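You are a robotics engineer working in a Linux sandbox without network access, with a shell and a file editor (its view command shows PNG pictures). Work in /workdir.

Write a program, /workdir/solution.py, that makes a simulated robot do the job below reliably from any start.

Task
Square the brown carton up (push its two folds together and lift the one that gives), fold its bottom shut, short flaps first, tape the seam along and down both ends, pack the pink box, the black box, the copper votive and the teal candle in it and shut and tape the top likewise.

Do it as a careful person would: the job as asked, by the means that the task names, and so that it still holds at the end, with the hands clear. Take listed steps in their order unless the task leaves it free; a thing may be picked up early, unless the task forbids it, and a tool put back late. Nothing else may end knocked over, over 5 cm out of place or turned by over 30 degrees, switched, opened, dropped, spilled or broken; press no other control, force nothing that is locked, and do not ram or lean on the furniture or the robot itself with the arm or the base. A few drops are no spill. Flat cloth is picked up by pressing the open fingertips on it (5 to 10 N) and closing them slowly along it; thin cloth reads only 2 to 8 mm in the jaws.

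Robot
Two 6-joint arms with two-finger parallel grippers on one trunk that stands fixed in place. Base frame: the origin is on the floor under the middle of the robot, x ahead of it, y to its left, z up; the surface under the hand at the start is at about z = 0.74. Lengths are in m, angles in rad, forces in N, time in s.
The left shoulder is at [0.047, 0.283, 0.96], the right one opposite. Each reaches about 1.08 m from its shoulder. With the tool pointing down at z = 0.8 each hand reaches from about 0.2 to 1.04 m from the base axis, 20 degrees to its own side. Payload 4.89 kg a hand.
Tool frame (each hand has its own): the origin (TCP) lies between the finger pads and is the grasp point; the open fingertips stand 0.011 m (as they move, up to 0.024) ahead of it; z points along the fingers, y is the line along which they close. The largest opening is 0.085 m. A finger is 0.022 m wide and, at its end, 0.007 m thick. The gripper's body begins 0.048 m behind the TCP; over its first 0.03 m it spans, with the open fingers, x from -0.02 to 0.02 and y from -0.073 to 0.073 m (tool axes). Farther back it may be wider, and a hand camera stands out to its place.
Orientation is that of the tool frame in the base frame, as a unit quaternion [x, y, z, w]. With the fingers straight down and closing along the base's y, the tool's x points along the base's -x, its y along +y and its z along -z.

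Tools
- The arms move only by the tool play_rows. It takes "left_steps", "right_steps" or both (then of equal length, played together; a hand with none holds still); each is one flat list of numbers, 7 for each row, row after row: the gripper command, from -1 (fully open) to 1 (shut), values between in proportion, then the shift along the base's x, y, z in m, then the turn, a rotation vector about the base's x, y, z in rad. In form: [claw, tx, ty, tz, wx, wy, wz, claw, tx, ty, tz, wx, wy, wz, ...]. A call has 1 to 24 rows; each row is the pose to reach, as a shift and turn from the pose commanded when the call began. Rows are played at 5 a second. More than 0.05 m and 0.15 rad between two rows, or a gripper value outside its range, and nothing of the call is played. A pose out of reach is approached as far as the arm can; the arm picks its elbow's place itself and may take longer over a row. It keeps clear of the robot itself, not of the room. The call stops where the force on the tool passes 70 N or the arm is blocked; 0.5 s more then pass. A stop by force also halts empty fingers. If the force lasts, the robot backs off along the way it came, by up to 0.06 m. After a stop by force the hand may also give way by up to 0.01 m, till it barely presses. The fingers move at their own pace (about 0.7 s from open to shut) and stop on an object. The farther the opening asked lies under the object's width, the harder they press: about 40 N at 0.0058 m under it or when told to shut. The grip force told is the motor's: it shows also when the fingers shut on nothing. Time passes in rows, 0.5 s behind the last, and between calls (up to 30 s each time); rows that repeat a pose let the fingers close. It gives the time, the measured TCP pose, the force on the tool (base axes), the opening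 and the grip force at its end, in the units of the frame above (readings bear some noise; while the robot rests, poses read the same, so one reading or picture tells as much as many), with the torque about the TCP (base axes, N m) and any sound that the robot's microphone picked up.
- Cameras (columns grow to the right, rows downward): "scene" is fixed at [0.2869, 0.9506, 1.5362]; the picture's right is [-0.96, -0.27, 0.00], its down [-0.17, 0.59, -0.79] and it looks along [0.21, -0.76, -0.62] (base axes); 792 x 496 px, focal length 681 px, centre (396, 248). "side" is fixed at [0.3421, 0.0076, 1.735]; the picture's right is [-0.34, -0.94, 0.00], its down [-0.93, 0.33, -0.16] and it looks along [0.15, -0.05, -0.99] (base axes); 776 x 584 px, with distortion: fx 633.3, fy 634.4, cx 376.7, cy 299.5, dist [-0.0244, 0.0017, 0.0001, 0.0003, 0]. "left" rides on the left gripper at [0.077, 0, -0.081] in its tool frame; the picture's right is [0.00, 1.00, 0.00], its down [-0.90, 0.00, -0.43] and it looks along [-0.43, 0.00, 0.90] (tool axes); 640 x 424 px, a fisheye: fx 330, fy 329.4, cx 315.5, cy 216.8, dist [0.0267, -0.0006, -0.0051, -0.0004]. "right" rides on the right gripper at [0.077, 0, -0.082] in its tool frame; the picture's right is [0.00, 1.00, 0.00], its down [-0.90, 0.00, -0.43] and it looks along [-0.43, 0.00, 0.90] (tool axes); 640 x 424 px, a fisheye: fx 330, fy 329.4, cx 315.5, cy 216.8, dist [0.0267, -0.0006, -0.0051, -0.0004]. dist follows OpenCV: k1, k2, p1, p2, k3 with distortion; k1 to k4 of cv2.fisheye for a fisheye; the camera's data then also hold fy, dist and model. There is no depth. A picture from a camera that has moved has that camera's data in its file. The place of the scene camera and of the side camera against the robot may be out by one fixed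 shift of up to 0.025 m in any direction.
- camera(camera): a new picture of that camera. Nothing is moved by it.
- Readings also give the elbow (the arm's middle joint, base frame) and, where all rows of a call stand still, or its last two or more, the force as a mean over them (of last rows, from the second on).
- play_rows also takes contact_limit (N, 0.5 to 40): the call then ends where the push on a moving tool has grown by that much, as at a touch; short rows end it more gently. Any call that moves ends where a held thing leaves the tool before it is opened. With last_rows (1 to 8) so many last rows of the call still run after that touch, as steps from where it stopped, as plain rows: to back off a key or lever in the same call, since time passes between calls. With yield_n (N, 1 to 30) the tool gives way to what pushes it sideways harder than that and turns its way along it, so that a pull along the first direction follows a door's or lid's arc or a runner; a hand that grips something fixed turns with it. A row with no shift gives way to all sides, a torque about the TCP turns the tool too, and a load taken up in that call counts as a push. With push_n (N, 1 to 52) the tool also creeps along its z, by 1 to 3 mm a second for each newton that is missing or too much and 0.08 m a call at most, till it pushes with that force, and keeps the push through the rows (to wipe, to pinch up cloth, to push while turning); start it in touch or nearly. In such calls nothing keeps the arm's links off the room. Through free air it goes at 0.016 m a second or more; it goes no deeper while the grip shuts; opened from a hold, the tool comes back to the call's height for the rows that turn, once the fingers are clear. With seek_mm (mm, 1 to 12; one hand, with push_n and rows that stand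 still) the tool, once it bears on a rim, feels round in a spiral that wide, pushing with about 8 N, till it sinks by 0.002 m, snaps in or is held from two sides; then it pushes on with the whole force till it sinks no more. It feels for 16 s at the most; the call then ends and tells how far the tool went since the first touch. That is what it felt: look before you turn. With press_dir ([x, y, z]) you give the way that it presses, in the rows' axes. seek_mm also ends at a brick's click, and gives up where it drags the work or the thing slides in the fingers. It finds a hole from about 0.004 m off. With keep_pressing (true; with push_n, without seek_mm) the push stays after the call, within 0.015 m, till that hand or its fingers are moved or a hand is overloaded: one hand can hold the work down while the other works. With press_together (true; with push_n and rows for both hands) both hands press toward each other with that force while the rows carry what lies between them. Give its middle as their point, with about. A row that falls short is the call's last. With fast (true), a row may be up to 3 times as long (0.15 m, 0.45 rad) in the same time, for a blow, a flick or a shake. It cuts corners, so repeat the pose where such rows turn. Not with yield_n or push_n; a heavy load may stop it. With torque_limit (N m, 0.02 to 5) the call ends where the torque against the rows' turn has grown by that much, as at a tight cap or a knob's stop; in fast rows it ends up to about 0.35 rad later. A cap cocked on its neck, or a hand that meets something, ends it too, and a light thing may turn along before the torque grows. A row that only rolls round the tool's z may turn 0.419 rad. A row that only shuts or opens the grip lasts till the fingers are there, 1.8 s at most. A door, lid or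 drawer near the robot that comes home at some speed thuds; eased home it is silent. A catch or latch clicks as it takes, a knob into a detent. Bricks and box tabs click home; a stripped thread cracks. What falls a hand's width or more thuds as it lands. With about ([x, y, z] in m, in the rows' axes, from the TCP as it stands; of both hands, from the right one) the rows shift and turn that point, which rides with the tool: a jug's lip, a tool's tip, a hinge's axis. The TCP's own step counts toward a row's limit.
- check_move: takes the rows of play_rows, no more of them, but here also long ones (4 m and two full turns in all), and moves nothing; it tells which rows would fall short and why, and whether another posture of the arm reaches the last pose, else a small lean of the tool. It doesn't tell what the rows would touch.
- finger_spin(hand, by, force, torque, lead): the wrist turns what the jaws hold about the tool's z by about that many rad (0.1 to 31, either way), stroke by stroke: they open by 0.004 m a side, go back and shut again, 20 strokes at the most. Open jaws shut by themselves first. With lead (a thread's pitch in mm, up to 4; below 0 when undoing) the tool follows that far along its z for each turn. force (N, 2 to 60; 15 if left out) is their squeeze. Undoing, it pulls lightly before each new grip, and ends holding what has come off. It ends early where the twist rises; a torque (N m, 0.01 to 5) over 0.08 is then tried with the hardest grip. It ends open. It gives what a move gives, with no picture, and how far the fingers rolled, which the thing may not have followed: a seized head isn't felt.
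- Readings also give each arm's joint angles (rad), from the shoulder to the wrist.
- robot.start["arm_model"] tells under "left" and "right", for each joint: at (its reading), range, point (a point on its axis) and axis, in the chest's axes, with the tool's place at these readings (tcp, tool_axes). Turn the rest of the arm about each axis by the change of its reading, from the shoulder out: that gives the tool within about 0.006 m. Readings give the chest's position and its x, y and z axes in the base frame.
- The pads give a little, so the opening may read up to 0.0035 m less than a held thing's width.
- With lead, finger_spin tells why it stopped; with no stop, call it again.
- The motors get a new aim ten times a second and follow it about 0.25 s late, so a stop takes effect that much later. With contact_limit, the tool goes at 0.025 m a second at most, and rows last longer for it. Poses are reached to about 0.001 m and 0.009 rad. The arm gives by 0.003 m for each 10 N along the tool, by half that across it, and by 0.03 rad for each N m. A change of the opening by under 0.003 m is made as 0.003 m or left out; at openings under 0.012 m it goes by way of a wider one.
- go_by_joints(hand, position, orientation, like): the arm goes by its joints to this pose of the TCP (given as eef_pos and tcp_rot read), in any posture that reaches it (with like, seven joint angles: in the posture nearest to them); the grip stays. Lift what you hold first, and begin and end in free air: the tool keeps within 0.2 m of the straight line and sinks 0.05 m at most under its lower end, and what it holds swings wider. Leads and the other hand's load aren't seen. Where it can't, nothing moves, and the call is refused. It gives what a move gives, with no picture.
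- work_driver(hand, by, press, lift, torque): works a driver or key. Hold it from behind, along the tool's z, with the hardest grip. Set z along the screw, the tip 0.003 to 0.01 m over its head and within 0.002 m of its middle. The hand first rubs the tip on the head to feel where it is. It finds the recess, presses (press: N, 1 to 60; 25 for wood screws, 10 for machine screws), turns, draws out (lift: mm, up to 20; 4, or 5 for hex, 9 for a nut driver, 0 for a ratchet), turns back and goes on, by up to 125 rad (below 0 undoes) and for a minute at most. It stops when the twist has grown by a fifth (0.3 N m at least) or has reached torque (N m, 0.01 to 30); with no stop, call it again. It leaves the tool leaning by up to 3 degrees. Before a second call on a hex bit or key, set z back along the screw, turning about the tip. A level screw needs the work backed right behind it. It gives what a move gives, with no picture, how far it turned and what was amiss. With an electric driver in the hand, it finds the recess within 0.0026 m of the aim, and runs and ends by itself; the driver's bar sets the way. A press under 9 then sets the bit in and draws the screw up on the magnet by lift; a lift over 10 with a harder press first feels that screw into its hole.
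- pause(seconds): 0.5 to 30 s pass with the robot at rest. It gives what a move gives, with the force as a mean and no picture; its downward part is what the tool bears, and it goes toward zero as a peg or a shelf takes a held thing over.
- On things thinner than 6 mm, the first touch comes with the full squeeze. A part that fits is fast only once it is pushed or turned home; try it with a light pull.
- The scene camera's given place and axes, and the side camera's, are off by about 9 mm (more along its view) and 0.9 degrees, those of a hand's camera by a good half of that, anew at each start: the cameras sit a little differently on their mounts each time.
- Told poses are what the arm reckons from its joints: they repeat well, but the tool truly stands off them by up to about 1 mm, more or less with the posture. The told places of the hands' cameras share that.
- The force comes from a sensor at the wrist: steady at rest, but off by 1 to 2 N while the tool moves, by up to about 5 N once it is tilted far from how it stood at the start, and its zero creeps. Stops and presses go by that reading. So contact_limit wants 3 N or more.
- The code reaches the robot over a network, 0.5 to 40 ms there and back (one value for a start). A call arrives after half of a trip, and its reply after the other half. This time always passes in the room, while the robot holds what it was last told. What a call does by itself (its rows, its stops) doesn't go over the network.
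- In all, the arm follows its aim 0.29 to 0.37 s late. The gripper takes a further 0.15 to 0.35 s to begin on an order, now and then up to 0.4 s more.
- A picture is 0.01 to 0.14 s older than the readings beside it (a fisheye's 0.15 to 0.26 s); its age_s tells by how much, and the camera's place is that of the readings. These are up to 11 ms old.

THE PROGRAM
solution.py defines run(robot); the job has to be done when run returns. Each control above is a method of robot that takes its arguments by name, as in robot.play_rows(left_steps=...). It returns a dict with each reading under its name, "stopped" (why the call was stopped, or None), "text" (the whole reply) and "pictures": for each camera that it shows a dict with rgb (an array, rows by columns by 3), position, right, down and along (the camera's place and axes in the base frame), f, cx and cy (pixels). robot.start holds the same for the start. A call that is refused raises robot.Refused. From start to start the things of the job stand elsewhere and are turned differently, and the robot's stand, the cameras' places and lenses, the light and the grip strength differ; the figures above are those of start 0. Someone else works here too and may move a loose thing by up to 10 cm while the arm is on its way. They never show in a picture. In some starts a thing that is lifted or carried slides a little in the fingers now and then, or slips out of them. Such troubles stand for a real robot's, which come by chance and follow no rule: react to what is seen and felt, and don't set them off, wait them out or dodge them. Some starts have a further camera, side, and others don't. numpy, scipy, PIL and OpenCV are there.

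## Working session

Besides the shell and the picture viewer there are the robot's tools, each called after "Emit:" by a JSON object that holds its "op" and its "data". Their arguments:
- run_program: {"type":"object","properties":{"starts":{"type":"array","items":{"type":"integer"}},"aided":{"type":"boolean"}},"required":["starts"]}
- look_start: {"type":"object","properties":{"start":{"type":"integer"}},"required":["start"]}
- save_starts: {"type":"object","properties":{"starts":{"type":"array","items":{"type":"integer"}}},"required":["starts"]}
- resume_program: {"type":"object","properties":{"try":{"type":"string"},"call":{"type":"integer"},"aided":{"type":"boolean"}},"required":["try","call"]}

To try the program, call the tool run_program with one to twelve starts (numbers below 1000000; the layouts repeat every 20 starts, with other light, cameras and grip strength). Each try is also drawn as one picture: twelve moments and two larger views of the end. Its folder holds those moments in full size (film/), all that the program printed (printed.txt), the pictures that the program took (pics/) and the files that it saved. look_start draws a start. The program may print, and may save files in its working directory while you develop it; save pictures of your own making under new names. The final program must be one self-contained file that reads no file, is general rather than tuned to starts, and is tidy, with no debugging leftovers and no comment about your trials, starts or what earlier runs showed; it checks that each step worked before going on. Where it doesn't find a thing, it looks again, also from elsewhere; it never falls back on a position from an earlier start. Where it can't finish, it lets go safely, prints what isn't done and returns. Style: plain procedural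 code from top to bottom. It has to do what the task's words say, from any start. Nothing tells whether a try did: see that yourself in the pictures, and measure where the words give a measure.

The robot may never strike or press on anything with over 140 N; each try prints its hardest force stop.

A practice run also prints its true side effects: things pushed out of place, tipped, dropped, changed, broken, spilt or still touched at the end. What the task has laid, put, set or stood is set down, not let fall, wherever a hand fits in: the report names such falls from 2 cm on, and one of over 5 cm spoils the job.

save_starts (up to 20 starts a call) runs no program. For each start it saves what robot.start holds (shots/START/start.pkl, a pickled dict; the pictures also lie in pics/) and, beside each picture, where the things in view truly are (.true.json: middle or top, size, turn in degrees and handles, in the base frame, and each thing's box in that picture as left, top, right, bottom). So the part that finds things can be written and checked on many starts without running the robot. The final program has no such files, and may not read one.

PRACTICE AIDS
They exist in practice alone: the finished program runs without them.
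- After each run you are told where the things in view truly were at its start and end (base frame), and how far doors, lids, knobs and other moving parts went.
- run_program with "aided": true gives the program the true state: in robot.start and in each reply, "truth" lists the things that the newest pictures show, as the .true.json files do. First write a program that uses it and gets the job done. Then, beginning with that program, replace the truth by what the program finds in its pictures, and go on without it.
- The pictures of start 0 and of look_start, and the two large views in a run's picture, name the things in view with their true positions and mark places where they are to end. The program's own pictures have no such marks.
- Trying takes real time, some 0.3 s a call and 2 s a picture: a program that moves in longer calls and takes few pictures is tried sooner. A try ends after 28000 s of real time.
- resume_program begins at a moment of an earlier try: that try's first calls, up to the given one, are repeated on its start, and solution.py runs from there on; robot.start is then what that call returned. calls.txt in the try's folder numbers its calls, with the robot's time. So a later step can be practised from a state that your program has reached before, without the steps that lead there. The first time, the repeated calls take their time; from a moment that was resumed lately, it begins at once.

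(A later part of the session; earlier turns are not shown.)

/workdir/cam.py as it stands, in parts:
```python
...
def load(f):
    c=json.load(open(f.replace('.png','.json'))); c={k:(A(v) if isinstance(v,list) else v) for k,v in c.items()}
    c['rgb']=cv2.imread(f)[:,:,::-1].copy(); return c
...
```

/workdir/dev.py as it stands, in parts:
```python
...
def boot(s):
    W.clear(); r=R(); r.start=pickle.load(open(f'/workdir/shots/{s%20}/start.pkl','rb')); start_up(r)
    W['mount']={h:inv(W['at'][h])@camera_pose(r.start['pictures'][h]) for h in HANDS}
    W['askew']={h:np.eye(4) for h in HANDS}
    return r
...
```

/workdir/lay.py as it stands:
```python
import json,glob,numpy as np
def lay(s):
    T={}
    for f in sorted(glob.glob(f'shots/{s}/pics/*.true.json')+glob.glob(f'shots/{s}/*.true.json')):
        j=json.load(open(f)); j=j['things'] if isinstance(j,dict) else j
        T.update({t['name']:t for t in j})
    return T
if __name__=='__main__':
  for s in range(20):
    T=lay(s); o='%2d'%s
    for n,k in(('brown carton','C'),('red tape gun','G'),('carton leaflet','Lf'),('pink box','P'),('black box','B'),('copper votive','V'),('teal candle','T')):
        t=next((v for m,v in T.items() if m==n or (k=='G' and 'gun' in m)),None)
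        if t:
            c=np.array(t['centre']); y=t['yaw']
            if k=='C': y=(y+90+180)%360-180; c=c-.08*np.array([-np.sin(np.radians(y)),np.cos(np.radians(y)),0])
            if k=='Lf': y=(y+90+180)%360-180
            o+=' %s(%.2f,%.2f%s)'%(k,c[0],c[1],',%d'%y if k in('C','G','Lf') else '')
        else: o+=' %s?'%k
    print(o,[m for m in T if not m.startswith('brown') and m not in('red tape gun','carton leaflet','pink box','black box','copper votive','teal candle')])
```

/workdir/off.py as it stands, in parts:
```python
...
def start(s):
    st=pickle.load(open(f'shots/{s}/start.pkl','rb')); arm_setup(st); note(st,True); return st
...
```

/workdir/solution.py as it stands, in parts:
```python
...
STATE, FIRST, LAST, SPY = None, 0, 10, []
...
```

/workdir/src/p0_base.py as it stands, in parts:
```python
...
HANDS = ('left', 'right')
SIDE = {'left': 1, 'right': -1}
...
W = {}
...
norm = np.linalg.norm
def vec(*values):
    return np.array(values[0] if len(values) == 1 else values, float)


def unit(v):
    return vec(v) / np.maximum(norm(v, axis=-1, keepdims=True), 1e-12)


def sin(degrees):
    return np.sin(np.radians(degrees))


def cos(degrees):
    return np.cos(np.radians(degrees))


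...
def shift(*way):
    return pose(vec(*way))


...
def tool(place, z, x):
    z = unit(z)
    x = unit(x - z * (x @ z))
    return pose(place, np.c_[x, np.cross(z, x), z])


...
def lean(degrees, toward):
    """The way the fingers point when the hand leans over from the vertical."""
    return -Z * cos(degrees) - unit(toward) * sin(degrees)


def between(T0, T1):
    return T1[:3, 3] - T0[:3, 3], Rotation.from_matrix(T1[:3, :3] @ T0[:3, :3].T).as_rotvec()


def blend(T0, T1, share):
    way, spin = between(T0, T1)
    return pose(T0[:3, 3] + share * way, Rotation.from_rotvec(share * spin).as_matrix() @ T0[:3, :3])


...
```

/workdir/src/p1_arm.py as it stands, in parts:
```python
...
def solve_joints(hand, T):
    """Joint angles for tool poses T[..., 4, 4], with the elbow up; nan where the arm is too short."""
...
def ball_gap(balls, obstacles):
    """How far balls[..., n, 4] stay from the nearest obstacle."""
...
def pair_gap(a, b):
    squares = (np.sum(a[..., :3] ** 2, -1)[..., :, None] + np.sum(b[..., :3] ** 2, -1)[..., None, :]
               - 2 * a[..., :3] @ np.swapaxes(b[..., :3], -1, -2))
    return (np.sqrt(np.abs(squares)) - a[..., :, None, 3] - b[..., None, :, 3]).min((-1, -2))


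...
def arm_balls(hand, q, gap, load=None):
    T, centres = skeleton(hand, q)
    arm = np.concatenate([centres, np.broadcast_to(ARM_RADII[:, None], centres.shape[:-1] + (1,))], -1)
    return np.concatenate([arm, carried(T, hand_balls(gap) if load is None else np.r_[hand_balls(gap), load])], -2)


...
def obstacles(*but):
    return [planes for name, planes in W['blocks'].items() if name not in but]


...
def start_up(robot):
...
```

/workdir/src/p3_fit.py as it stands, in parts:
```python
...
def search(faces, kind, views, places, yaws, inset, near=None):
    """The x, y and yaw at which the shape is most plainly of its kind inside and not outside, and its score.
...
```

```bash
cd /workdir && cat src/p2_see.py src/p3_fit.py; cat dev.py par t2.py t4.py
```

```text
# ---------------------------------------------------------------- the hand cameras

def camera_pose(picture):
    axes = np.c_[picture['right'], picture['down'], picture['along']]
    return pose(picture['position'], Rotation.from_matrix(axes).as_matrix())


def viewpoint(hand, eye, target, toward):
    """The tool pose from which the hand's camera looks at target, with its picture's foot toward that side."""
    along = unit(vec(target) - eye)
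    down = unit(toward - along * (toward @ along))
    return pose(eye, np.c_[np.cross(down, along), down, along]) @ inv(W['mount'][hand])


def fisheye(view, angle):
    return angle * np.polyval([*view['dist'][::-1], 1], angle * angle)


def project(view, points):
    local = apply(inv(view['told'] @ W['askew'][view['hand']]), points)
    radius = np.hypot(local[..., 0], local[..., 1]) + 1e-9
    scale = fisheye(view, np.minimum(np.arctan2(radius, local[..., 2]), 1.5)) / radius
    return local[..., :2] * scale[..., None] * view['focal'] + view['centre']


def rays(view, pixels):
    """The directions of these pixels in the camera's own frame."""
    offset = (pixels - view['centre']) / view['focal']
    radius = norm(offset, axis=-1, keepdims=True) + 1e-9
    angle = np.interp(radius, fisheye(view, np.linspace(0, 1.5, 400)), np.linspace(0, 1.5, 400))
    return np.concatenate([offset / radius * np.sin(angle), np.cos(angle)], -1)


def sample(image, pixels):
    """The image's values at these pixels; nan outside it."""
    rows = pixels.reshape(-1, pixels.shape[-2], 2).astype(np.float32)
    values = [cv2.remap(image, rows[i:i + 30000], None, cv2.INTER_LINEAR, borderValue=[np.nan] * 4)
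              for i in range(0, len(rows), 30000)]
    return np.concatenate(values).reshape(pixels.shape[:-1] + image.shape[2:])


def make_view(hand, picture):
    """A picture with its colours balanced on the grey table, and nan where the robot is in the way."""
    view = {'hand': hand, 'told': camera_pose(picture), 'dist': picture['dist'], 'raw': picture['rgb'],
            'focal': vec(picture['f'], picture['fy']), 'centre': vec(picture['cx'], picture['cy'])}
    hidden = (cv2.blur(picture['rgb'].max(2), (5, 5)) < 3).astype(np.uint8)
    for other in HANDS:
        for ball in arm_balls(other, solve_joints(other, W['at'][other]), opening(other)):
            local = apply(inv(view['told']), ball[:3])
            if local[2] > max(ball[3], 0.2 * norm(local)):
                size = 1.15 * np.arcsin(ball[3] / norm(local)) * picture['f'] + 14
                cv2.circle(hidden, project(view, ball[:3]).astype(int), int(size), 1, -1)
    colours = cv2.GaussianBlur(picture['rgb'].astype(np.float32), (0, 0), 0.6) + 1
    colours[hidden > 0] = np.nan
    seen = colours[::3, ::3].reshape(-1, 3)
    seen = seen[(seen[:, 1] > 70) & (seen.max(1) < 235)]
    tints = np.log(seen / seen[:, 1:2])
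    tint = np.zeros(3)
    for width in (0.2, 0.12, 0.08, 0.05):
        near = norm(tints - tint, axis=1) < width
        tint = np.median(tints[near], 0) if near.sum() > 200 else tint
    level = np.median(seen[near, 1]) if near.sum() > 200 else 140
    view['colours'] = (colours / np.exp(tint) / level).astype(np.float32)
    return view


def look(hand):
    reply = W['robot'].camera(camera=hand)
    note(reply)
    return make_view(hand, reply['pictures'][hand])


def calibrate(views):
    """Find how each camera truly sits on its hand, from spots that several pictures show."""
    sift = cv2.SIFT_create(1500, contrastThreshold=0.02, enable_precise_upscale=True)
    spots = []
    for view in views:
        points, codes = sift.detectAndCompute(cv2.cvtColor(view['raw'], cv2.COLOR_RGB2GRAY),
                                              np.isfinite(view['colours'][..., 0]).astype(np.uint8))
        spots.append((rays(view, vec([point.pt for point in points])), codes))
    pairs = []
    for i, j in itertools.combinations(range(len(views)), 2):
        found = [(a.queryIdx, a.trainIdx) for a, b in cv2.BFMatcher().knnMatch(spots[i][1], spots[j][1], k=2)
                 if a.distance < 0.75 * b.distance]
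        if found:
            first, second = np.transpose(found)
            pairs.append((i, j, spots[i][0][first], spots[j][0][second]))

    def askew(values):
        return {hand: pose(v[:3], Rotation.from_rotvec(v[3:]).as_matrix()) for hand, v in zip(HANDS, values.reshape(2, 6))}

    def misses(values):
        mounts = askew(values)
        frames = [view['told'] @ mounts[view['hand']] for view in views]
        out = []
        for i, j, a, b in pairs:
            a, b, line = a @ frames[i][:3, :3].T, b @ frames[j][:3, :3].T, unit(frames[j][:3, 3] - frames[i][:3, 3])
            across = np.cross(a, line)
            out.append(np.sum(across * b, 1) / np.hypot(norm(across, axis=1), norm(np.cross(b, line), axis=1)))
        return np.concatenate(out) * 330

    values = np.zeros(12)
    for scale in (4, 1.5, 0.5):
        good = np.abs(misses(values)) < 4 * scale
        values = least_squares(lambda v: np.r_[misses(v)[good], v * np.tile(np.repeat([60, 30], 3), 2)], values,
                               loss='cauchy', f_scale=scale, x_scale=0.01).x
    W['askew'] = askew(values)
    return good.sum()


# ---------------------------------------------------------------- finding things by their outlines

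def ramp(value, low, high):
    return np.clip((value - low) / (high - low), 0, 1)


def printed(light):
    """How much fine bright print there is about each pixel."""
    light = np.nan_to_num(light)
    return cv2.blur(cv2.morphologyEx(light, cv2.MORPH_TOPHAT, np.ones((5, 5))), (11, 11))


# How much a pixel looks like each kind of thing, from its log red/green, log blue/green and log brightness.
TONES = {
    'card': lambda r, b, l: ramp(r - b, 0.08, 0.38) * ramp(-b - 0.5 * r, -0.06, 0.03),
    'tape': lambda r, b, l: ramp(r - b, 0.55, 0.8) * ramp(-b, 0.3, 0.45),
    'red': lambda r, b, l: ramp(r + 0.6 * b, 0.1, 0.55) * ramp(b, 0.3, 0.1),
    'pink': lambda r, b, l: ramp(r + b, 0.03, 0.13) * ramp(b, -0.03, 0.02) * ramp(l, -0.6, -0.3),
    'teal': lambda r, b, l: ramp(-r, 0.08, 0.38) * ramp(b, 0.2, 0.1),
    'black': lambda r, b, l: np.maximum(ramp(-l, 0.15, 0.65), ramp(printed(l), 0.03, 0.1)) * ramp(np.abs(r + b / 2), 0.15, 0.07),
    'copper': lambda r, b, l: ramp(r, 0.05, 0.25) * ramp(r + b, -0.04, 0.06) * ramp(b, 0.03, -0.02) * ramp(r, 0.8, 0.65),
    'grey': lambda r, b, l: ramp(np.hypot(r, b), 0.2, 0.08) * ramp(l, -0.7, -0.35),
    'paper': lambda r, b, l: ramp(l, 0.0, 0.25) * ramp(r - b, 0.02, 0.07) * ramp(r - b, 0.33, 0.22),
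    'any': lambda r, b, l: np.dstack([2.5 * r, 2.5 * b, l]),
}


def tone(view, kind):
    if kind not in view:
        red, green, blue = np.moveaxis(np.log(view['colours']), -1, 0)
        view[kind] = TONES[kind](red - green, blue - green, green).astype(np.float32)
    return view[kind]


def contrast(inner, outer, kind):
    return np.tanh(2 * norm(inner - outer, axis=-1)) if kind == 'any' else inner - outer


def rectangle(x0, x1, y0, y1, z):
    return vec((x0, y0, z), (x1, y0, z), (x1, y1, z), (x0, y1, z))


def disc(x, y, radius, z):
    angles = np.arange(0, 360, 15)
    return np.c_[x + radius * cos(angles), y + radius * sin(angles), np.full(24, z)]


def prism(top, depth):
    """The faces of a solid that reaches this far down from its top face."""
    return [top] + [vec(a, b, b - depth * Z, a - depth * Z) for a, b in zip(top, np.roll(top, -1, 0))]


def outline(faces):
    """Points along the faces' edges, as weights on the faces' corners; and for each its edge's way and outward way."""
    corners = np.concatenate(faces)
    spacing = np.ptp(corners, axis=0).max() / 24
    weights, ways, outs, first = [], [], [], 0
    for face in faces:
        for i, (a, b) in enumerate(zip(face, np.roll(face, -1, 0))):
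            count, way, radial = int(norm(b - a) / spacing) + 1, unit(b - a), a - face.mean(0)
            row = np.zeros((count, len(corners)))
            row[:, first + (i + 1) % len(face)] = (np.arange(count) + 0.5) / count
            row[:, first + i] = 1 - row.sum(1)
            weights.append(row)
            ways += [way] * count
            outs += [unit(radial - way * (radial @ way))] * count
        first += len(face)
    return np.concatenate(weights), vec(ways), vec(outs)


def silhouette(view, faces):
    filled = np.zeros(view['raw'].shape[:2], np.uint8)
    for face in faces:
        border = np.linspace(face, np.roll(face, -1, 0), 6, axis=1).reshape(-1, 3)
        cv2.fillPoly(filled, [np.round(project(view, border) * 16).astype(np.int32)], 1, shift=4)
    return filled


def cover(views, faces):
    """The views without what these faces fill."""
    return [dict({key: value for key, value in view.items() if key not in TONES},
                 colours=np.where(silhouette(view, faces)[..., None], np.float32('nan'), view['colours'])) for view in views]


def rim(view, faces, points, ways, outs):
    """The points' pixels and outward normals, and which of them lie on the solid's silhouette."""
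    pixels = project(view, points)
    normals = unit(project(view, points + 0.001 * ways) - pixels)[:, ::-1] * [1, -1]
    normals *= np.sign(np.sum(normals * (project(view, points + 0.001 * outs) - pixels), 1))[:, None]
    beyond = sample(silhouette(view, faces).astype(np.float32), pixels[:, None] + normals[:, None] * [[2.5], [4.5]])
    return pixels, normals, beyond.max(1) < 0.5


def grid(x, y, half_x, half_y, step):
    """Points on the table's plane round x, y."""
    xs, ys = (middle + step * np.arange(-round(half / step), round(half / step) + 1) for middle, half in ((x, half_x), (y, half_y)))
    return np.stack(np.meshgrid(xs, ys, [TABLE]), -1).reshape(-1, 3)


def search(faces, kind, views, places, yaws, inset, near=None):
    """The x, y and yaw at which the shape is most plainly of its kind inside and not outside, and its score.

    A solid is judged by the silhouette that it shows at the pose near; flat faces need no such pose."""
    weights, ways, outs = outline(faces)
    points = weights @ np.concatenate(faces)
    places = places[:, None]
    picks = [np.arange(len(points)) for _ in views]
    if near is not None:
        placed = [apply(near, face) for face in faces]
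        picks = [np.flatnonzero(rim(view, placed, apply(near, points), ways @ near[:3, :3].T, outs @ near[:3, :3].T)[2]) for view in views]

    def score(origins, axes, most):
        total, count = np.zeros(len(origins)), np.zeros(len(origins))
        for view, pick in zip(views, picks):
            pick = pick[np.linspace(0, len(pick) - 1, min(most, len(pick))).astype(int)]
            if len(pick):
                inner, outer = (sample(tone(view, kind), project(view, origins + (points + s * inset * outs)[pick] @ axes)) for s in (-1, 1))
                steps = contrast(inner, outer, kind)
                total += np.nansum(steps, 1)
                count += np.isfinite(steps).sum(1) + 0.1 * len(pick)
        return total / np.maximum(count, 1)

    turns = np.stack([turn(Z, yaw)[:3, :3].T for yaw in yaws])
    rough = np.stack([score(places, axes, 12) for axes in turns])
    which_yaw, which_place = np.unravel_index(np.argsort(-rough, axis=None)[:400], rough.shape)
    fine = score(places[which_place], turns[which_yaw], 100)
    best = fine.argmax()
    return vec(*places[which_place[best], 0, :2], yaws[which_yaw[best]]), fine[best]


def fit(shape, kind, views, start, trust=(), reaches=(10, 6, 3, 3), frame=flat_pose):
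    """Move a shape (x, y, yaw, then the shape's own values, each known to about trust) onto its edges in the views.

    Returns the values, and the share of its visible outline that then lies on an edge."""
    def faces_at(values):
        return [apply(frame(*values[:3]), face) for face in shape(*values[3:])]

    values = vec(start)
    scale = vec(0.05, 0.05, 30, *trust)
    for reach in reaches:
        faces = faces_at(values)
        weights, ways, outs = outline(faces)
        offsets = np.arange(-reach - 1.5, reach + 1.6, 0.5)
        middles, edges, visible = offsets[3:-3], [], 0
        for view in views:
            pixels, normals, outside = rim(view, faces, weights @ np.concatenate(faces), ways, outs)
            profile = sample(tone(view, kind), pixels[:, None] + offsets[:, None] * normals[:, None])
            drop = contrast(profile[:, :-6], profile[:, 6:], kind)
            if kind == 'any':
                outside |= weights[:, :len(faces[0])].any(1)
            outside &= np.isfinite(drop).all(1)
            drop = np.nan_to_num(drop).clip(0)
            peak = middles[(drop * (1 - 0.4 * np.abs(middles) / reach)).argmax(1)]
            drop = drop ** 2 * (np.abs(middles - peak[:, None]) < 2.1)
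            found = pixels + normals * (drop @ middles / (drop.sum(1) + 1e-9))[:, None]
            good = outside & (drop.max(1) > 0.06)
            edges.append((view, weights[good], found[good], normals[good]))
            visible += outside.sum()

        def misses(trial):
            corners = np.concatenate(faces_at(trial))
            return np.concatenate([np.sum((project(view, w @ corners) - found) * normals, 1) for view, w, found, normals in edges]
                                  + [(trial - start) / scale])

        values = least_squares(misses, values, x_scale=scale, loss='cauchy', f_scale=reach / 4, max_nfev=12).x
    return values, (np.abs(misses(values)[:-len(values)]) < 1.8).sum() / (visible + 5)


# ---------------------------------------------------------------- the things

# Half the carton's length and width between its walls' middles, the flaps' length, and the height of the
# long flaps' hinges when it stands on its open top flaps and when it stands on its shut bottom.
LONG, SHORT, FLAP, BOTTOM_UP, UPRIGHT = 0.107, 0.082, 0.081, 0.182, 0.105
LYING = pose((0.1315, 0, 0.0837), np.c_[Y, -Z, -X])

# name: (tone, length (0 if round), width, height)
GOODS = {'pink box': ('pink', 0.09, 0.048, 0.046), 'black box': ('black', 0.08, 0.045, 0.034),
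         'copper votive': ('copper', 0, 0.05, 0.062), 'teal candle': ('teal', 0, 0.048, 0.066)}


def flat_shape():
    return (prism(rectangle(-0.1315, 0.1315, -0.182, 0.022, 0.012), 0.009) + prism(rectangle(-0.1315, 0.1315, 0, 0.182, 0.0035), 0.0035)
            + [rectangle(-0.128, 0.128, 0.02, 0.182, 0.009), rectangle(-0.05, 0.05, -0.186, 0.186, 0.008)])


def carton_shape(hinge, shear, *bends):
    """The set-up carton with its upper flaps (far, left, near, right) bent inward by so many degrees."""
    skew = np.eye(3)
    skew[1, 0] = np.tan(np.radians(shear))
    faces = []
    for out, bend in zip((X, Y, -X, -Y), bends):
        along = np.cross(Z, out)
        half, width, top = (LONG, SHORT, hinge - 0.0035) if out[0] else (SHORT, LONG, hinge)
        crease, way = out * (half + 0.001) + top * Z, FLAP * (Z * cos(bend) - out * sin(bend))
        faces.append(vec([crease + s * (width + 0.001) * along - z * Z for s, z in ((-1, 0), (1, 0), (1, top), (-1, top))]) @ skew)
        faces.append(vec([crease + s * (width - 0.005) * along + k * way for s, k in ((-1, 0), (1, 0), (1, 1), (-1, 1))]) @ skew)
    return faces


def good_shape(name):
    _, length, width, height = GOODS[name]
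    if length:
        return prism(rectangle(-length / 2, length / 2, -width / 2, width / 2, height), height)
    return prism(disc(0, 0, width / 2, height), 0.01)


def gun_shape():
    return [disc(0.037, 0.0095, 0.0385, 0.054)] + prism(rectangle(-0.1535, -0.027, -0.029, -0.007, 0.041), 0.024)


def leaflet_shape():
    return [vec((-0.0965, -0.21, 0.002), (0.0965, -0.21, 0.265), (0.0965, 0.21, 0.265), (-0.0965, 0.21, 0.002))]


def table_shape():
    return [rectangle(0, 0.6, 0, 0.9, 0)]


def hull(T, points):
    """An obstacle, as the planes round these points of frame T."""
    return np.unique(ConvexHull(apply(T, points)).equations.round(6), axis=0)


def place_thing(name, T):
    """Note where a thing is, and the room that it takes."""
    W['things'][name] = T
    if name in GOODS:
        top = good_shape(name)[0] if GOODS[name][1] else disc(0, 0, GOODS[name][2] * 0.53, GOODS[name][3])[::3]
        W['blocks'][name] = hull(T, np.r_[top, top * (1, 1, 0)])
    elif name == 'gun':
        rim = (-0.155, -0.031), (-0.155, -0.005), (0.02, 0.066), (0.06, 0.066), (0.1, 0.03), (0.158, -0.04), (0.15, -0.067)
        W['blocks'][name] = hull(T, [(x, y, z) for x, y in rim for z in (0, 0.058)])
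    elif name == 'leaflet':
        W['blocks'][name] = hull(T, np.r_[rectangle(-0.1, 0.1, -0.212, 0.212, 0), rectangle(0.09, 0.1, -0.212, 0.212, 0.268)])
    elif name == 'table':
        W['blocks']['lamp beside it'] = block(T @ shift(0.455, -0.28, -0.7), (0.05, 0.34, 1.0))
        W['blocks']['its far end'] = hull(T, np.r_[rectangle(0, 0.6, 0.86, 1.7, 0), rectangle(0, 0.6, 1.15, 1.7, 0.35)])
    elif name == 'flat':
        W['blocks']['carton'] = block(T, (0.263, 0.372, 0.013))


import pickle,glob,time,json,os,sys
exec(''.join(open(f).read() for f in sorted(glob.glob('/workdir/src/p[0-9]*.py'))))
from lay import lay
class R: pass
def boot(s):
    W.clear(); r=R(); r.start=pickle.load(open(f'/workdir/shots/{s%20}/start.pkl','rb')); start_up(r)
    W['mount']={h:inv(W['at'][h])@camera_pose(r.start['pictures'][h]) for h in HANDS}
    W['askew']={h:np.eye(4) for h in HANDS}
    return r
def survey_views(s):
    if s>9: V=run_views('023_start%d'%s,range(8)); W['things']={}; W['askew']={h:np.eye(4) for h in HANDS}; W['blocks']={k:W['blocks'][k] for k in ('bench','mast')}; return V,lay(s)
    boot(s); d=sorted(glob.glob(f'/workdir/runs/02[23]_start{s}'))[-1]; out=pickle.load(open(d+'/views.pkl','rb'))
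    fs=[f for f in sorted(glob.glob(d+'/pics/*.png')) if '/000_' not in f]; V=[]; T=lay(s%20)
    for p,f in zip(out,fs):
        p['rgb']=cv2.imread(f)[:,:,::-1].copy(); W['at']=p['at']; V.append(make_view(p['hand'],p))
        W['mount'][p['hand']]=inv(p['at'][p['hand']])@camera_pose(p)
        t=p['truth']; T.update({x['name']:x for x in (t['things'] if isinstance(t,dict) else t)})
    return V,T
def show(ims,f='/workdir/v/a.png',cols=4,w=480):
    ims=[cv2.resize(np.ascontiguousarray(i),(w,int(w*ims[0].shape[0]/ims[0].shape[1])),interpolation=cv2.INTER_AREA if w<=i.shape[1] else cv2.INTER_CUBIC) for i in ims]
    ims=[i if i.ndim==3 else cv2.cvtColor(i,cv2.COLOR_GRAY2RGB) for i in ims]
    ims+=[ims[0]*0]*(-len(ims)%cols)
    cv2.imwrite(f,np.vstack([np.hstack(ims[i:i+cols]) for i in range(0,len(ims),cols)])[:,:,::-1])
def u8(c,k=140): return np.clip(np.nan_to_num(c*k,nan=0),0,255).astype(np.uint8)
np.set_printoptions(suppress=True,precision=4,linewidth=200)
def draw(v,faces,im=None,col=(0,255,0)):
    im=u8(v['colours']) if im is None else im
    for f in faces:
        b=np.linspace(f,np.roll(f,-1,0),8,axis=1).reshape(-1,3); cv2.polylines(im,[np.round(project(v,b)*16).astype(np.int32)],True,col,1,cv2.LINE_AA,4)
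    return im
def crop(im,uv,r): return cv2.getRectSubPix(im,(2*r,2*r),tuple(map(float,np.clip(uv,0,[639,423]))))
ar=np.arange
def truth_world(s):
    boot(s)
    for n,T in pickle.load(open('/workdir/v/world%d.pkl'%s,'rb')).items(): place_thing(n,T)
    W['gun home']=W['things']['gun']
def xy(T): return '(%.3f %.3f %.0f)'%(T[0,3],T[1,3],heading(T))

def trace(*a): print('   ',*[np.round(x,3) if isinstance(x,(float,np.ndarray,np.floating)) else x for x in a])
def run_views(d,idx=None):
    d=sorted(glob.glob('/workdir/runs/'+d))[-1]; boot(int(d.split('start')[-1])); out=pickle.load(open(d+'/views.pkl','rb'))
    fs=[f for f in sorted(glob.glob(d+'/pics/*.png')) if '/000_' not in f][-len(out):]; V=[]
    for i,(p,f) in enumerate(zip(out,fs)):
        if (idx is not None and i not in idx) or p['hand']=='scene': continue
        p['rgb']=cv2.imread(f)[:,:,::-1].copy(); W['at']=p['at']; W['reply']=p['reply']; v=make_view(p['hand'],p); v['truth']=p['truth']; V.append(v)
        W['mount'][p['hand']]=inv(p['at'][p['hand']])@camera_pose(p); W['askew']=p['askew']; W['things']=p['things']; W['blocks']=p['blocks']
    return V
def state(d,k):
    d=sorted(glob.glob('/workdir/runs/'+d))[-1]; W.update(pickle.load(open(d+'/state.pkl','rb'))[k])

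def why(frame,legs,blocks):
    for k,(poses,gaps,loads) in enumerate(legs):
        q={h:solve_joints(h,frame@T) for h,T in poses.items()}; b={h:arm_balls(h,q[h],gaps[h],loads.get(h)) for h in q}; d={}
        for h in q:
            lo,hi=W['limits'][h]; sl=np.minimum(q[h]-lo,hi-q[h]).min(0)*.3
            d[h[0]+'j%d'%np.nan_to_num(sl,nan=-1).argmin()]=np.nan_to_num(sl,nan=-1).min()
            d[h[0]+'own']=np.minimum(pair_gap(b[h][...,:5,:],b[h][...,18:,:]),pair_gap(b[h][...,9:17,:],b[h][...,23:,:])).min()+.015
            d[h[0]+'table']=(b[h][...,2]-b[h][...,3]).min()-TABLE+.025
            for n in blocks: d[h[0]+':'+n[:7]]=ball_gap(b[h],[W['blocks'][n]]).min()
        if len(q)==2: d['pair']=pair_gap(b['left'][...,6:,:],b['right'][...,6:,:]).min()
        print('   leg',k,' '.join('%s=%.0f'%(n,v*1000) for n,v in sorted(d.items(),key=lambda x:np.nan_to_num(x[1],nan=-1))[:3] if not v>=.035))
def why2(s,*fr,lim=15):
  import io,contextlib
  truth_world(s); bl=[n for n in W['blocks'] if n!='carton' and n not in GOODS]
  for f in fr:
    F=flat_pose(*f); b=io.StringIO()
    with contextlib.redirect_stdout(b):
        why(F,taping_legs(UPRIGHT)+taping_legs(BOTTOM_UP),[n for n in bl if n!='gun']); why(F,closing_legs(UPRIGHT,25)+closing_legs(BOTTOM_UP,0)+packing_legs()+tumble_legs(32)+tumble_legs(45),bl)
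    names='tU2 tU1 tB2 tB1 cU0 cU1 cU2 cB0 cB1 cB2 spX spY p0 p1 p2 p3 t32b t32a t45b t45a'.split()
    bad=lambda l:[x for x in l.replace(' =','=').split()[2:] if '=' in x and float(x.split('=')[1])<lim]
    print(' ',f,'table %.3f'%table_room(F[None],.11,.085)[0],' | '.join(n+' '+' '.join(bad(l)) for n,l in zip(names,b.getvalue().split('\n')) if bad(l)))
#!/bin/bash
export OMP_NUM_THREADS=1 OPENBLAS_NUM_THREADS=1
(python3 $1 0 1 2 3 4 5 6 7 8 9 > v/o1.txt 2>&1 &  python3 $1 10 11 12 13 14 15 16 17 18 19 > v/o2.txt 2>&1; wait); cat v/o1.txt v/o2.txt
exec(open('dev.py').read())
for s in map(int,sys.argv[1:]):
    truth_world(s); t=time.time(); o=str(s)
    try:
        o+=' free '+str(np.round([choose_grasp(n)[1]*1000 for n in GOODS]))+' gun %d'%gun_slant(W['things']['gun'])
        S,sp,b=choose_station(); tk=goods_near(b,.012); o+=' st %s'%(xy(S)); W['station']=S
        P,near,b2=choose_opening_place(W['things']['flat'],S,tk); o+=' | slide %s'%(xy(inv(W['things']['flat'])@P)); W['work']=np.r_[b,b2]
        for n,m in zip(GOODS,tk|near):
            if m: F=choose_parking(n,choose_grasp(n)[0]); o+=' %s%s'%(n[:4],xy(F)); place_thing(n,F)
        place_carton('splayed',S); o+=' then'
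        for n in GOODS: o+=' %.0f'%(choose_grasp(n)[1]*1000); del W['blocks'][n]
    except Stuck as e: o+=' '+str(e)
    print(o,'%.1fs'%(time.time()-t))
exec(open('/workdir/dev.py').read())
for s in map(int,sys.argv[1:]):
    truth_world(s); t=time.time()
    try:
        st,sp,work=choose_station()
        fixed=obstacles('carton',*GOODS)
        r=[least_room(st[None],l,b)[0] for l,b in((taping_legs(UPRIGHT)+taping_legs(BOTTOM_UP),obstacles('carton','gun',*GOODS)),(closing_legs(UPRIGHT,25)+closing_legs(BOTTOM_UP,0),fixed),(packing_legs(),fixed),(tumble_legs(sp),fixed))]
        print(s,xy(st),sp,np.round(r,3),goods_near(work,.012)*1,gun_slant(W['things']['gun']),xy(W['things']['gun']))
    except Stuck as e: print(s,e)
```

```bash
cd /workdir && grep -h "out of reach" runs/036_start*/log.txt | cut -c1-600 | head -12; cat > e_cm.py <<'EOF'

def run(robot):
    start_up(robot)
    dice = np.random.default_rng(1)
    out = []
    def rows(hand, poses):
        return [float(v) for T in poses for v in (1, *np.concatenate(between(W['aim'][hand], T)))]
    def rnd(hand, xr, yr, zr, tilt):
        a = dice.uniform(0, 360); b = dice.uniform(0, 360)
        return tool((dice.uniform(*xr), SIDE[hand] * dice.uniform(*yr), dice.uniform(*zr)), lean(dice.uniform(0, tilt), (cos(a), sin(a), 0)), vec(cos(b), sin(b), 0))
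    def raw(q):
        b = {h: arm_balls(h, q[h], 0.0) for h in q}
        g = [np.minimum(pair_gap(b[h][..., :5, :], b[h][..., 18:, :]), pair_gap(b[h][..., 9:17, :], b[h][..., 23:, :]) + 0.015) for h in q]
        g += [ball_gap(b[h][..., 7:, :], obstacles()) for h in q]
        g.append(pair_gap(b['left'], b['right']))
        return np.nan_to_num(np.min(np.broadcast_arrays(*g), 0), nan=-1)
    def ok(hand, q):
        lo, hi = W['limits'][hand]
        return np.all((q > lo + 0.03) & (q < hi - 0.03)) and np.abs(np.diff(q, axis=0)).max() < 1.0
    n = 0
    while n < 360:
        kind = n % 3
        if kind == 0:
            hand = HANDS[dice.integers(2)]; other = HANDS[hand == 'left']
            A = rnd(hand, (0.35, 0.5), (-0.1, 0.3), (0.78, 1.05), 70); B = shift(dice.normal(size=3) * 0.04 + unit(W['base'][hand] - A[:3, 3]) * (1, 1, 0) * 0.2) @ A
            ends = {hand: (A, B), other: (W['aim'][other], W['aim'][other])}
        else:
            ends = {}
            hand = HANDS[dice.integers(2)]
            for h in HANDS:
                A = rnd(h, (0.35, 0.75), (-0.2, 0.25), (0.8, 1.2), 55)
                ends[h] = (A, shift(dice.normal(size=3) * 0.08 - SIDE[h] * 0.15 * Y) @ A if h == hand else A)
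        s = np.linspace(0, 1, 60)
        P = {h: vec([blend(*ends[h], k) for k in s]) for h in HANDS}
        q = {h: solve_joints(h, P[h]) for h in HANDS}
        g = raw(q)
        if g[0] < 0.06 or g.min() > -0.02:
            continue
        i0, i1 = np.argmax(g < 0.06) - 1, np.argmax(g < -0.02)
        if g[i1] < -0.5 or not all(ok(h, q[h][:i1 + 1]) for h in HANDS):
            continue
        lead = {h: vec([blend(W['aim'][h], P[h][i0], k) for k in np.linspace(0, 1, 20)]) for h in HANDS}
        ql = {h: solve_joints(h, lead[h]) for h in HANDS}
        if not all(ok(h, ql[h]) for h in HANDS) or raw(ql).min() < 0.05:
            continue
        P = {h: [blend(P[h][i0], P[h][i1], k) for k in np.linspace(0, 1, 24)] for h in HANDS}
        try:
            r = robot.check_move(**{h + '_steps': rows(h, P[h]) for h in HANDS})
        except robot.Refused as e:
            print('refused', e); n += 1; continue
        out.append((kind, hand, P, r['text']))
        if n < 4:
            print(kind, hand, r['text'][:900], {k: v for k, v in r.items() if k not in ('text', 'pictures')})
        n += 1
    pickle.dump(out, open('cm.pkl', 'wb'))
EOF
EXP=e_cm.py ./mk 0
```

```text
 124.8    . l[653, 107, 1101] F[0.3, -0.4, -0.9] o0 r[367, 56, 1082] F[1.8, -0.8, 1.2] o0 left hand out of reach, approached as far as the arm can: row 2 (row 2: the arm would meet the other arm; short by 0.018 m and 0.035 rad) | stops so far: 1
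 125.7    . l[653, 108, 1098] F[-0.2, -0.5, -1.0] o0 r[363, 63, 1067] F[2.1, -0.9, 1.0] o0 left hand out of reach, approached as far as the arm can: row 1 (row 1: the arm would meet the other arm; short by 0.026 m and 0.052 rad) | stops so far: 1
<run_path>.Stuck: on the way: out of reach
 125.2    . l[559, 168, 1216] F[0.9, -0.4, 1.5] o0 r[305, 130, 1119] F[1.4, -1.7, -0.3] o0 left hand out of reach, approached as far as the arm can: row 1 (row 1: the arm would meet the other arm; short by 0.027 m and 0.052 rad) | right hand out of reach, approached as far as the arm can: row 1 (row 1: the arm would mee
 126.5    . l[570, 173, 1205] F[1.2, -0.3, 0.9] o0 r[302, 130, 1138] F[1.2, -1.5, -0.8] o0 left hand out of reach, approached as far as the arm can: row 2 (row 2: the arm would meet the other arm; short by 0.021 m and 0.017 rad) | right hand out of reach, approached as far as the arm can: row 2 (row 2: the arm would mee
<run_path>.Stuck: on the way: out of reach
  76.9    . l[246, 124, 882] F[-0.7, 0.4, -1.9] o30 r[284, -113, 981] F[0.3, -1.5, 0.8] o30 right hand out of reach, approached as far as the arm can: row 14 (row 14: the arm would meet the robot's body; short by 0.021 m and 0.105 rad)
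  77.8    . l[239, 99, 881] F[-0.7, 1.0, -2.1] o30 r[284, -113, 981] F[0.2, -1.7, 0.9] o30 right hand out of reach, approached as far as the arm can: row 1 (row 1: the arm would meet the robot's body; short by 0.038 m and 0.087 rad)
  78.6    . l[234, 82, 881] F[-0.6, 0.7, -2.1] o30 r[284, -113, 981] F[0.3, -0.9, 1.0] o30 right hand out of reach, approached as far as the arm can: row 1 (row 1: the arm would meet the robot's body; short by 0.038 m and 0.087 rad)
<run_path>.Stuck: on the way: out of reach
 117.0    . l[599, 177, 1066] F[0.7, -0.1, 1.6] o0 r[265, 145, 1004] F[-1.8, 0.9, 1.3] o0 right hand out of reach, approached as far as the arm can: row 11 (row 11: the arm would meet the other arm; short by 0.019 m and 0.07 rad)
 117.8    . l[608, 170, 1061] F[0.1, 0.0, 0.5] o0 r[267, 145, 1005] F[-1.7, 0.2, 1.3] o0 right hand out of reach, approached as far as the arm can: row 1 (row 1: the arm would meet the other arm; short by 0.028 m and 0.087 rad)
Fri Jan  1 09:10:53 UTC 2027
```

Emit:
{"op": "run_program", "data": {"starts": [0]}}

```text
start 0: the program ran to its end; ended at 109 s after 360 calls; force stops 0; side effects: none; picture: runs/037_start0/film.png
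truly, at the start (base frame, m): brown carton middle [0.545, 0.16, 0.742], turned -90.0 degrees; pink box middle [0.465, -0.274, 0.763], turned 117.0 degrees; brown carton inside top [0.5, 0.16, 0.823], turned -90.0 degrees; black box middle [0.645, -0.255, 0.757], turned 0.0 degrees; copper votive middle [0.512, -0.15, 0.771], turned 135.0 degrees; teal candle middle [0.559, -0.283, 0.773], turned 24.0 degrees; brown carton left top flap middle [0.632, 0.185, 0.748], turned to 0.0 degrees (shut 90.0, open 0.0); brown carton front top flap middle [0.636, 0.16, 0.742], turned to 0.0 degrees (shut 90.0, open 0.0); brown carton left wall middle [0.545, 0.185, 0.748], turned to 2.0 degrees (shut 90.0, open 0.0); red tape gun middle [0.549, 0.374, 0.769], turned 10.0 degrees; carton leaflet middle [0.884, 0.08, 0.873], turned -90.0 degrees; brown carton left bottom flap middle [0.458, 0.185, 0.748], turned to 0.0 degrees (shut 90.0, open 0.0); brown carton back top flap middle [0.636, 0.0, 0.751], turned to 0.0 degrees (shut 90.0, open 0.0); brown carton front bottom flap middle [0.454, 0.16, 0.742], turned to 0.0 degrees (shut 90.0, open 0.0); brown carton back wall middle [0.545, 0.0, 0.751], turned to 178.0 degrees (shut 90.0, open 0.0); brown carton right top flap middle [0.632, -0.025, 0.745], turned to -0.0 degrees (shut 90.0, open 0.0)
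truly, at the end (base frame, m): brown carton middle [0.545, 0.16, 0.742], turned -90.0 degrees; pink box middle [0.465, -0.274, 0.763], turned 117.0 degrees; brown carton inside top [0.5, 0.16, 0.823], turned -90.0 degrees; black box middle [0.645, -0.255, 0.757], turned 0.0 degrees; copper votive middle [0.512, -0.15, 0.771], turned 135.0 degrees; teal candle middle [0.559, -0.283, 0.773], turned 24.0 degrees; brown carton left top flap middle [0.632, 0.185, 0.748], turned to 0.0 degrees (shut 90.0, open 0.0); brown carton front top flap middle [0.636, 0.16, 0.742], turned to 0.0 degrees (shut 90.0, open 0.0); brown carton left wall middle [0.545, 0.185, 0.748], turned to 2.0 degrees (shut 90.0, open 0.0); red tape gun middle [0.549, 0.374, 0.769], turned 10.0 degrees; carton leaflet middle [0.884, 0.08, 0.873], turned -90.0 degrees; brown carton left bottom flap middle [0.458, 0.185, 0.748], turned to 0.0 degrees (shut 90.0, open 0.0); brown carton back top flap middle [0.636, 0.0, 0.751], turned to 0.0 degrees (shut 90.0, open 0.0); brown carton front bottom flap middle [0.454, 0.16, 0.742], turned to 0.0 degrees (shut 90.0, open 0.0); brown carton back wall middle [0.545, 0.0, 0.751], turned to 178.0 degrees (shut 90.0, open 0.0); brown carton right top flap middle [0.632, -0.025, 0.745], turned to -0.0 degrees (shut 90.0, open 0.0)
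truly, parts that move: brown carton left top flap turns from 90 (shut) to 0 (open) degrees: 0 at the start, 0 to 0 on the way, 0 at the end; brown carton front top flap turns from 90 (shut) to 0 (open) degrees: 0 at the start, 0 to 0 on the way, 0 at the end; brown carton left wall turns from 90 (shut) to 0 (open) degrees: 2 at the start, 2 to 2 on the way, 2 at the end; brown carton left bottom flap turns from 90 (shut) to 0 (open) degrees: 0 at the start, 0 to 0 on the way, 0 at the end; brown carton back top flap turns from 90 (shut) to 0 (open) degrees: 0 at the start, 0 to 0 on the way, 0 at the end; brown carton front bottom flap turns from 90 (shut) to 0 (open) degrees: 0 at the start, 0 to 0 on the way, 0 at the end; brown carton back wall turns from 90 (shut) to 0 (open) degrees: 178 at the start, 178 to 178 on the way, 178 at the end; brown carton right top flap turns from 90 (shut) to 0 (open) degrees: -0 at the start, -0 to -0 on the way, -0 at the end
0 right right hand would fall short: row 13, 14, 15, 16, 17, 18, 19, 20, 21, 22, 23, 24 (row 13: the arm would meet the robot's body; short by 0.003 m and 0.0 rad; no clear posture reaches the last pose from here; it does with the tool turned by [-0.052, 0.209, 0.14] rad about the base axes) {'stopped': None, 'right hand would fall short': "row 13, 14, 15, 16, 17, 18, 19, 20, 21, 22, 23, 24 (row 13: the arm would meet the robot's body; short by 0.003 m and 0.0 rad; no clear posture reaches the last pose from here; it does with the tool turned by [-0.052, 0.209, 0.14] rad about the base axes)"}
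1 left every row is in reach {'stopped': None, 'every row is in reach': ''}
2 right right hand would fall short: row 13, 14, 15, 16, 17, 18, 19, 20, 21, 22, 23, 24 (row 13: the arm would meet the other arm; short by 0.006 m and 0.0 rad; no clear posture reaches the last pose from here; it does with the tool turned by [0.175, -0.035, -0.192] rad about the base axes) {'stopped': None, 'right hand would fall short': 'row 13, 14, 15, 16, 17, 18, 19, 20, 21, 22, 23, 24 (row 13: the arm would meet the other arm; short by 0.006 m and 0.0 rad; no clear posture reaches the last pose from here; it does with the tool turned by [0.175, -0.035, -0.192] rad about the base axes)'}
0 left left hand would fall short: row 13, 14, 15, 16, 17, 18, 19, 20, 21, 22, 23, 24 (row 13: the arm would meet the robot's body; short by 0.003 m and 0.0 rad; no clear posture reaches the last pose from here; it does with the tool turned by [-0.105, 0.279, -0.436] rad about the base axes) {'stopped': None, 'left hand would fall short': "row 13, 14, 15, 16, 17, 18, 19, 20, 21, 22, 23, 24 (row 13: the arm would meet the robot's body; short by 0.003 m and 0.0 rad; no clear posture reaches the last pose from here; it does with the tool turned by [-0.105, 0.279, -0.436] rad about the base axes)"}
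```

```bash
cd /workdir && cat > a_cm.py <<'EOF'
exec(open('dev.py').read()); import re,collections
boot(0); out=pickle.load(open(glob.glob('runs/037*')[0]+'/cm.pkl','rb'))
def part(i): return 'sh' if i==0 else 'up' if i<6 else 'elb' if i<9 else 'fore' if i<16 else 'wr' if i<20 else 'hl' if i<23 else 'body' if i<26 else 'cam' if i<28 else 'fing'
def gaps(a,b):
    return norm(a[:,None,:3]-b[None,:,:3],axis=-1)-a[:,None,3]-b[None,:,3]
res=collections.defaultdict(list)
for kind,hand,P,text in out:
    m=re.search(r'fall short: row (\d+).*?\(row \d+: ([^;]*)',text)
    k=int(m[1])-1 if m else 23; why_=m[2] if m else 'none'
    b={h:arm_balls(h,solve_joints(h,blend(P[h][max(k-1,0)],P[h][k],.5)),0.) for h in HANDS}
    c=[]
    for h in HANDS:
        g=gaps(b[h][:5],b[h][18:]); i,j=np.unravel_index(g.argmin(),g.shape); c.append((g.min(),'own %s-%s'%(part(i),part(j+18))))
        g=gaps(b[h][9:17],b[h][23:]); i,j=np.unravel_index(g.argmin(),g.shape); c.append((g.min()+.015,'own+15 %s-%s'%(part(i+9),part(j+23))))
        for n in W['blocks']:
            g=[ball_gap(x[None],[W['blocks'][n]]) for x in b[h][7:]]; c.append((min(g),n+' '+part(np.argmin(g)+7)))
    g=gaps(b['left'],b['right']); i,j=np.unravel_index(g.argmin(),g.shape); c.append((g.min(),'pair '+'-'.join(sorted([part(i),part(j)]))))
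    g,n=min(c); res[(why_[-16:]+('' if k else ' FIRST'),n)].append(int(g*1000))
for k in sorted(res): print(k,sorted(res[k]))
EOF
python3 a_cm.py
```

```text
('et the other arm', 'pair body-cam') [-13, -7]
('et the other arm', 'pair body-elb') [18, 47]
('et the other arm', 'pair body-fing') [-20, -18, -15, -9, 0]
('et the other arm', 'pair body-hl') [-16, -13, -8, -7, -5, -5, -2, 0, 0, 0, 1, 2, 2, 3]
('et the other arm', 'pair body-wr') [-10, -9, -8, -8, -6, -4, -1, -1, 0, 0, 8, 10]
('et the other arm', 'pair cam-elb') [7, 33]
('et the other arm', 'pair cam-fing') [-18, -16, -10, -9, -5, 3]
('et the other arm', 'pair cam-fore') [0]
('et the other arm', 'pair cam-hl') [-19, -16, -16, -15, -14, -14, -13, -11, -10, -10, -10, -10, -9, -8, -7, -7, -7, -6, -6, -3, -2, -1]
('et the other arm', 'pair cam-up') [11, 31]
('et the other arm', 'pair cam-wr') [-15, -14, -13, -13, -11, -11, -9, -8, -8, -5, 18]
('et the other arm', 'pair elb-hl') [-5, 0, 0, 0, 6, 10, 28, 29, 29, 36, 36, 37]
('et the other arm', 'pair elb-wr') [9]
('et the other arm', 'pair fing-fing') [-14]
('et the other arm', 'pair fing-fore') [10, 15]
('et the other arm', 'pair fing-hl') [-12, -11, -8, -3, -1, 1, 3, 3, 4, 4, 5, 5, 6, 8, 8, 9, 9, 10, 11, 12, 18, 18, 19, 20, 23, 24, 25, 30]
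('et the other arm', 'pair fing-wr') [-19, -4, 3, 11, 15, 19, 19, 20, 28, 33]
('et the other arm', 'pair fore-hl') [-6, -5]
('et the other arm', 'pair hl-hl') [-13, -13, -12, -10, -10, -9, -9, -7, -7, -7, -7, -6, -6, -5, -5, -4, -2, 0]
('et the other arm', 'pair hl-up') [-9, 15, 22, 37]
('et the other arm', 'pair hl-wr') [-15, -13, -12, -12, -12, -12, -11, -11, -11, -10, -10, -10, -9, -9, -8, -8, -7, -7, -7, -6, -6, -6, -6, -6, -4, -2, -2, -2, -2, -2, -1, 1]
('et the other arm', 'pair sh-wr') [7]
('none', 'pair body-body') [-20, -18]
('none', 'pair body-cam') [-20, -20, -20, -20, -19, -19, -19, -18, -18]
('none', 'pair body-fing') [-23, -21, -21, -20, -20, -20, -20, -20, -20, -19, -19, -19, -18, -18]
('none', 'pair body-hl') [-18]
('none', 'pair cam-cam') [-19, -18, -18, -17]
('none', 'pair cam-fing') [-20, -20, -20, -19, -19, -19, -18, -18]
('none', 'pair cam-hl') [-20, -20, -20, -19, -18]
('none', 'pair fing-fing') [-20, -18, -18, -17]
('none', 'pair fing-hl') [-20, -18, -18]
("the robot's body", 'bench body') [-4]
("the robot's body", 'bench cam') [2]
("the robot's body", 'bench fing') [-6, 9, 10, 15]
("the robot's body", 'bench wr') [-12]
("the robot's body", 'mast elb') [-19, 2, 13, 16, 23, 41, 43, 43, 43, 44, 44, 45, 51, 51, 53, 53, 58]
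("the robot's body", 'own sh-body') [17, 17, 18, 22]
("the robot's body", 'own sh-cam') [2, 4, 4, 4, 4, 5, 6, 6, 6, 6, 7, 7, 7, 7, 8, 8, 8, 8, 9, 9, 9, 10, 10, 10, 10, 10, 10, 10, 11, 11, 11, 12, 14, 18, 20, 26, 35, 44]
("the robot's body", 'own sh-fing') [0, 12, 17, 17, 18, 22, 24, 24, 25, 25, 25, 27, 27, 27, 27, 28, 29, 33, 34, 35, 35, 35, 35, 38, 39, 40, 40, 40, 42, 42, 47, 47, 47, 49, 49, 50, 52]
("the robot's body", 'own sh-wr') [12, 18]
("the robot's body", 'own up-fing') [24]
("the robot's body", 'own up-hl') [17, 23]
("the robot's body", 'own up-wr') [15, 18, 19, 20, 21, 23, 24, 24, 29, 35, 42]
("the robot's body FIRST", 'mast elb') [67]
```

```bash
cd /workdir && sed -i 's/,\.5)),0\.) for/,.5)),0.085) for/' a_cm.py && python3 a_cm.py; python3 -c "
import pickle
s=pickle.load(open('shots/0/start.pkl','rb')); print(s['arm_model']['left'])"
```

```text
('et the other arm', 'bench fing') [5]
('et the other arm', 'pair body-cam') [-7]
('et the other arm', 'pair body-elb') [18]
('et the other arm', 'pair body-fing') [-26, -26, -21, -13, -12, -4]
('et the other arm', 'pair body-hl') [-16, -13, -8, -7, -5, -5, 0, 0, 0, 2, 3]
('et the other arm', 'pair body-wr') [-10, -9, -8, -8, -6, -4, -1, -1, 0, 0]
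('et the other arm', 'pair cam-elb') [7, 33]
('et the other arm', 'pair cam-fing') [-23, -22, -21, -20, -12]
('et the other arm', 'pair cam-fore') [0]
('et the other arm', 'pair cam-hl') [-19, -16, -16, -15, -14, -14, -13, -10, -10, -10, -10, -9, -8, -7, -7, -7, -6, -6, -3, -2, -1]
('et the other arm', 'pair cam-up') [11]
('et the other arm', 'pair cam-wr') [-15, -14, -13, -13, -11, -11, -9, -8, -8, -8, -5]
('et the other arm', 'pair elb-fing') [29]
('et the other arm', 'pair elb-hl') [-5, 0, 0, 0, 6, 10, 28, 29, 29, 36, 36, 37]
('et the other arm', 'pair elb-wr') [9]
('et the other arm', 'pair fing-fing') [-15, -14, -8]
('et the other arm', 'pair fing-fore') [0, 1]
('et the other arm', 'pair fing-hl') [-24, -23, -23, -22, -18, -17, -14, -10, -8, -7, -6, -6, -5, -5, -4, -4, -4, -4, -4, -2, -1, -1, -1, -1, -1, -1, 0, 0, 0, 0, 0, 1, 1, 2]
('et the other arm', 'pair fing-up') [41]
('et the other arm', 'pair fing-wr') [-8, -8, -8, -5, -4, -3, -3, -3, -2, -1, -1, -1, 0, 1, 2, 2]
('et the other arm', 'pair fore-hl') [-6, -5]
('et the other arm', 'pair hl-hl') [-13, -12, -10, -10, -9, -9, -7, -7, -6, -6, -5, -5, -4, -2]
('et the other arm', 'pair hl-up') [-9, 15, 22, 37]
('et the other arm', 'pair hl-wr') [-15, -13, -12, -12, -12, -12, -11, -11, -11, -10, -10, -10, -9, -8, -8, -7, -7, -6, -6, -6, -6, -6, -2, -2, -2, -2, -2, -1, 1]
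('none', 'pair body-body') [-20, -18]
('none', 'pair body-cam') [-20, -20, -19, -19, -18, -18]
('none', 'pair body-fing') [-37, -35, -34, -33, -32, -31, -31, -30, -30, -30, -26, -25, -25, -24, -23, -8, -4]
('none', 'pair body-hl') [-18]
('none', 'pair cam-cam') [-19, -18, -18]
('none', 'pair cam-fing') [-31, -28, -28, -27, -25, -23, -21, -20, -14, -3, 3]
('none', 'pair cam-hl') [-20, -19, -18]
('none', 'pair fing-fing') [-31, -28, -22, -19, -10]
('none', 'pair fing-hl') [-23, 0]
("the robot's body", 'bench fing') [-12, -12, -8, -6, -4, -2]
("the robot's body", 'bench wr') [-12]
("the robot's body", 'mast elb') [-19, 2, 13, 16, 41, 43, 44, 44, 45, 51, 51, 53, 53, 58]
("the robot's body", 'own sh-body') [17, 17, 18]
("the robot's body", 'own sh-cam') [2, 4, 4, 4, 4, 5, 6, 6, 6, 6, 7, 7, 7, 7, 8, 8, 8, 8, 9, 9, 9, 10, 10, 10, 10, 10, 10, 10, 11, 11, 11, 12, 14, 18, 26, 35, 44]
("the robot's body", 'own sh-fing') [10, 10, 11, 12, 12, 13, 13, 14, 15, 15, 15, 15, 15, 16, 16, 16, 17, 17, 17, 17, 17, 18, 18, 18, 18, 18, 18, 18, 18, 19, 19, 19, 19, 19, 19, 19, 20, 20, 21, 21, 21, 25, 34, 38]
("the robot's body", 'own sh-wr') [12, 18]
("the robot's body", 'own up-hl') [17, 23]
("the robot's body", 'own up-wr') [15, 18, 19, 20, 21, 23, 24, 24, 35, 42]
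("the robot's body FIRST", 'mast elb') [67]
{'at': [0.09355, 0.34488, 0.0, 1.39801, 1.74341, 1.5708, 0.09355], 'range': [[-2.96706, 2.96706], [-1.65806, 1.95477], [0.0, 0.0], [0.03491, 2.86234], [-1.15192, 4.76475], [-2.96706, 2.96706], [-3.05433, 3.05433]], 'point': [[0.06, 0.42, 0.0], [0.0471, 0.2826, 0.0], [0.0471, 0.2826, 0.0], [0.2024, 0.3996, 0.4], [0.5869, 0.3635, 0.3328], [0.5751, 0.2371, 0.3328], [0.6747, 0.2277, 0.2329]], 'axis': [[0.0, 0.0, -1.0], [0.0934, 0.9956, 0.0], [0.0, 0.0, 0.0], [0.0934, 0.9956, 0.0], [-0.0934, -0.9956, 0.0], [0.9956, -0.0934, 0.0006], [-0.0006, 0.0001, 1.0]], 'slides': [False, False, False, False, False, False, False], 'tcp': [0.6748, 0.2277, 0.0908], 'tool_axes': [[-1.0, 0.0001, -0.0006], [0.0001, 1.0, -0.0001], [0.0006, -0.0001, -1.0]]}
```

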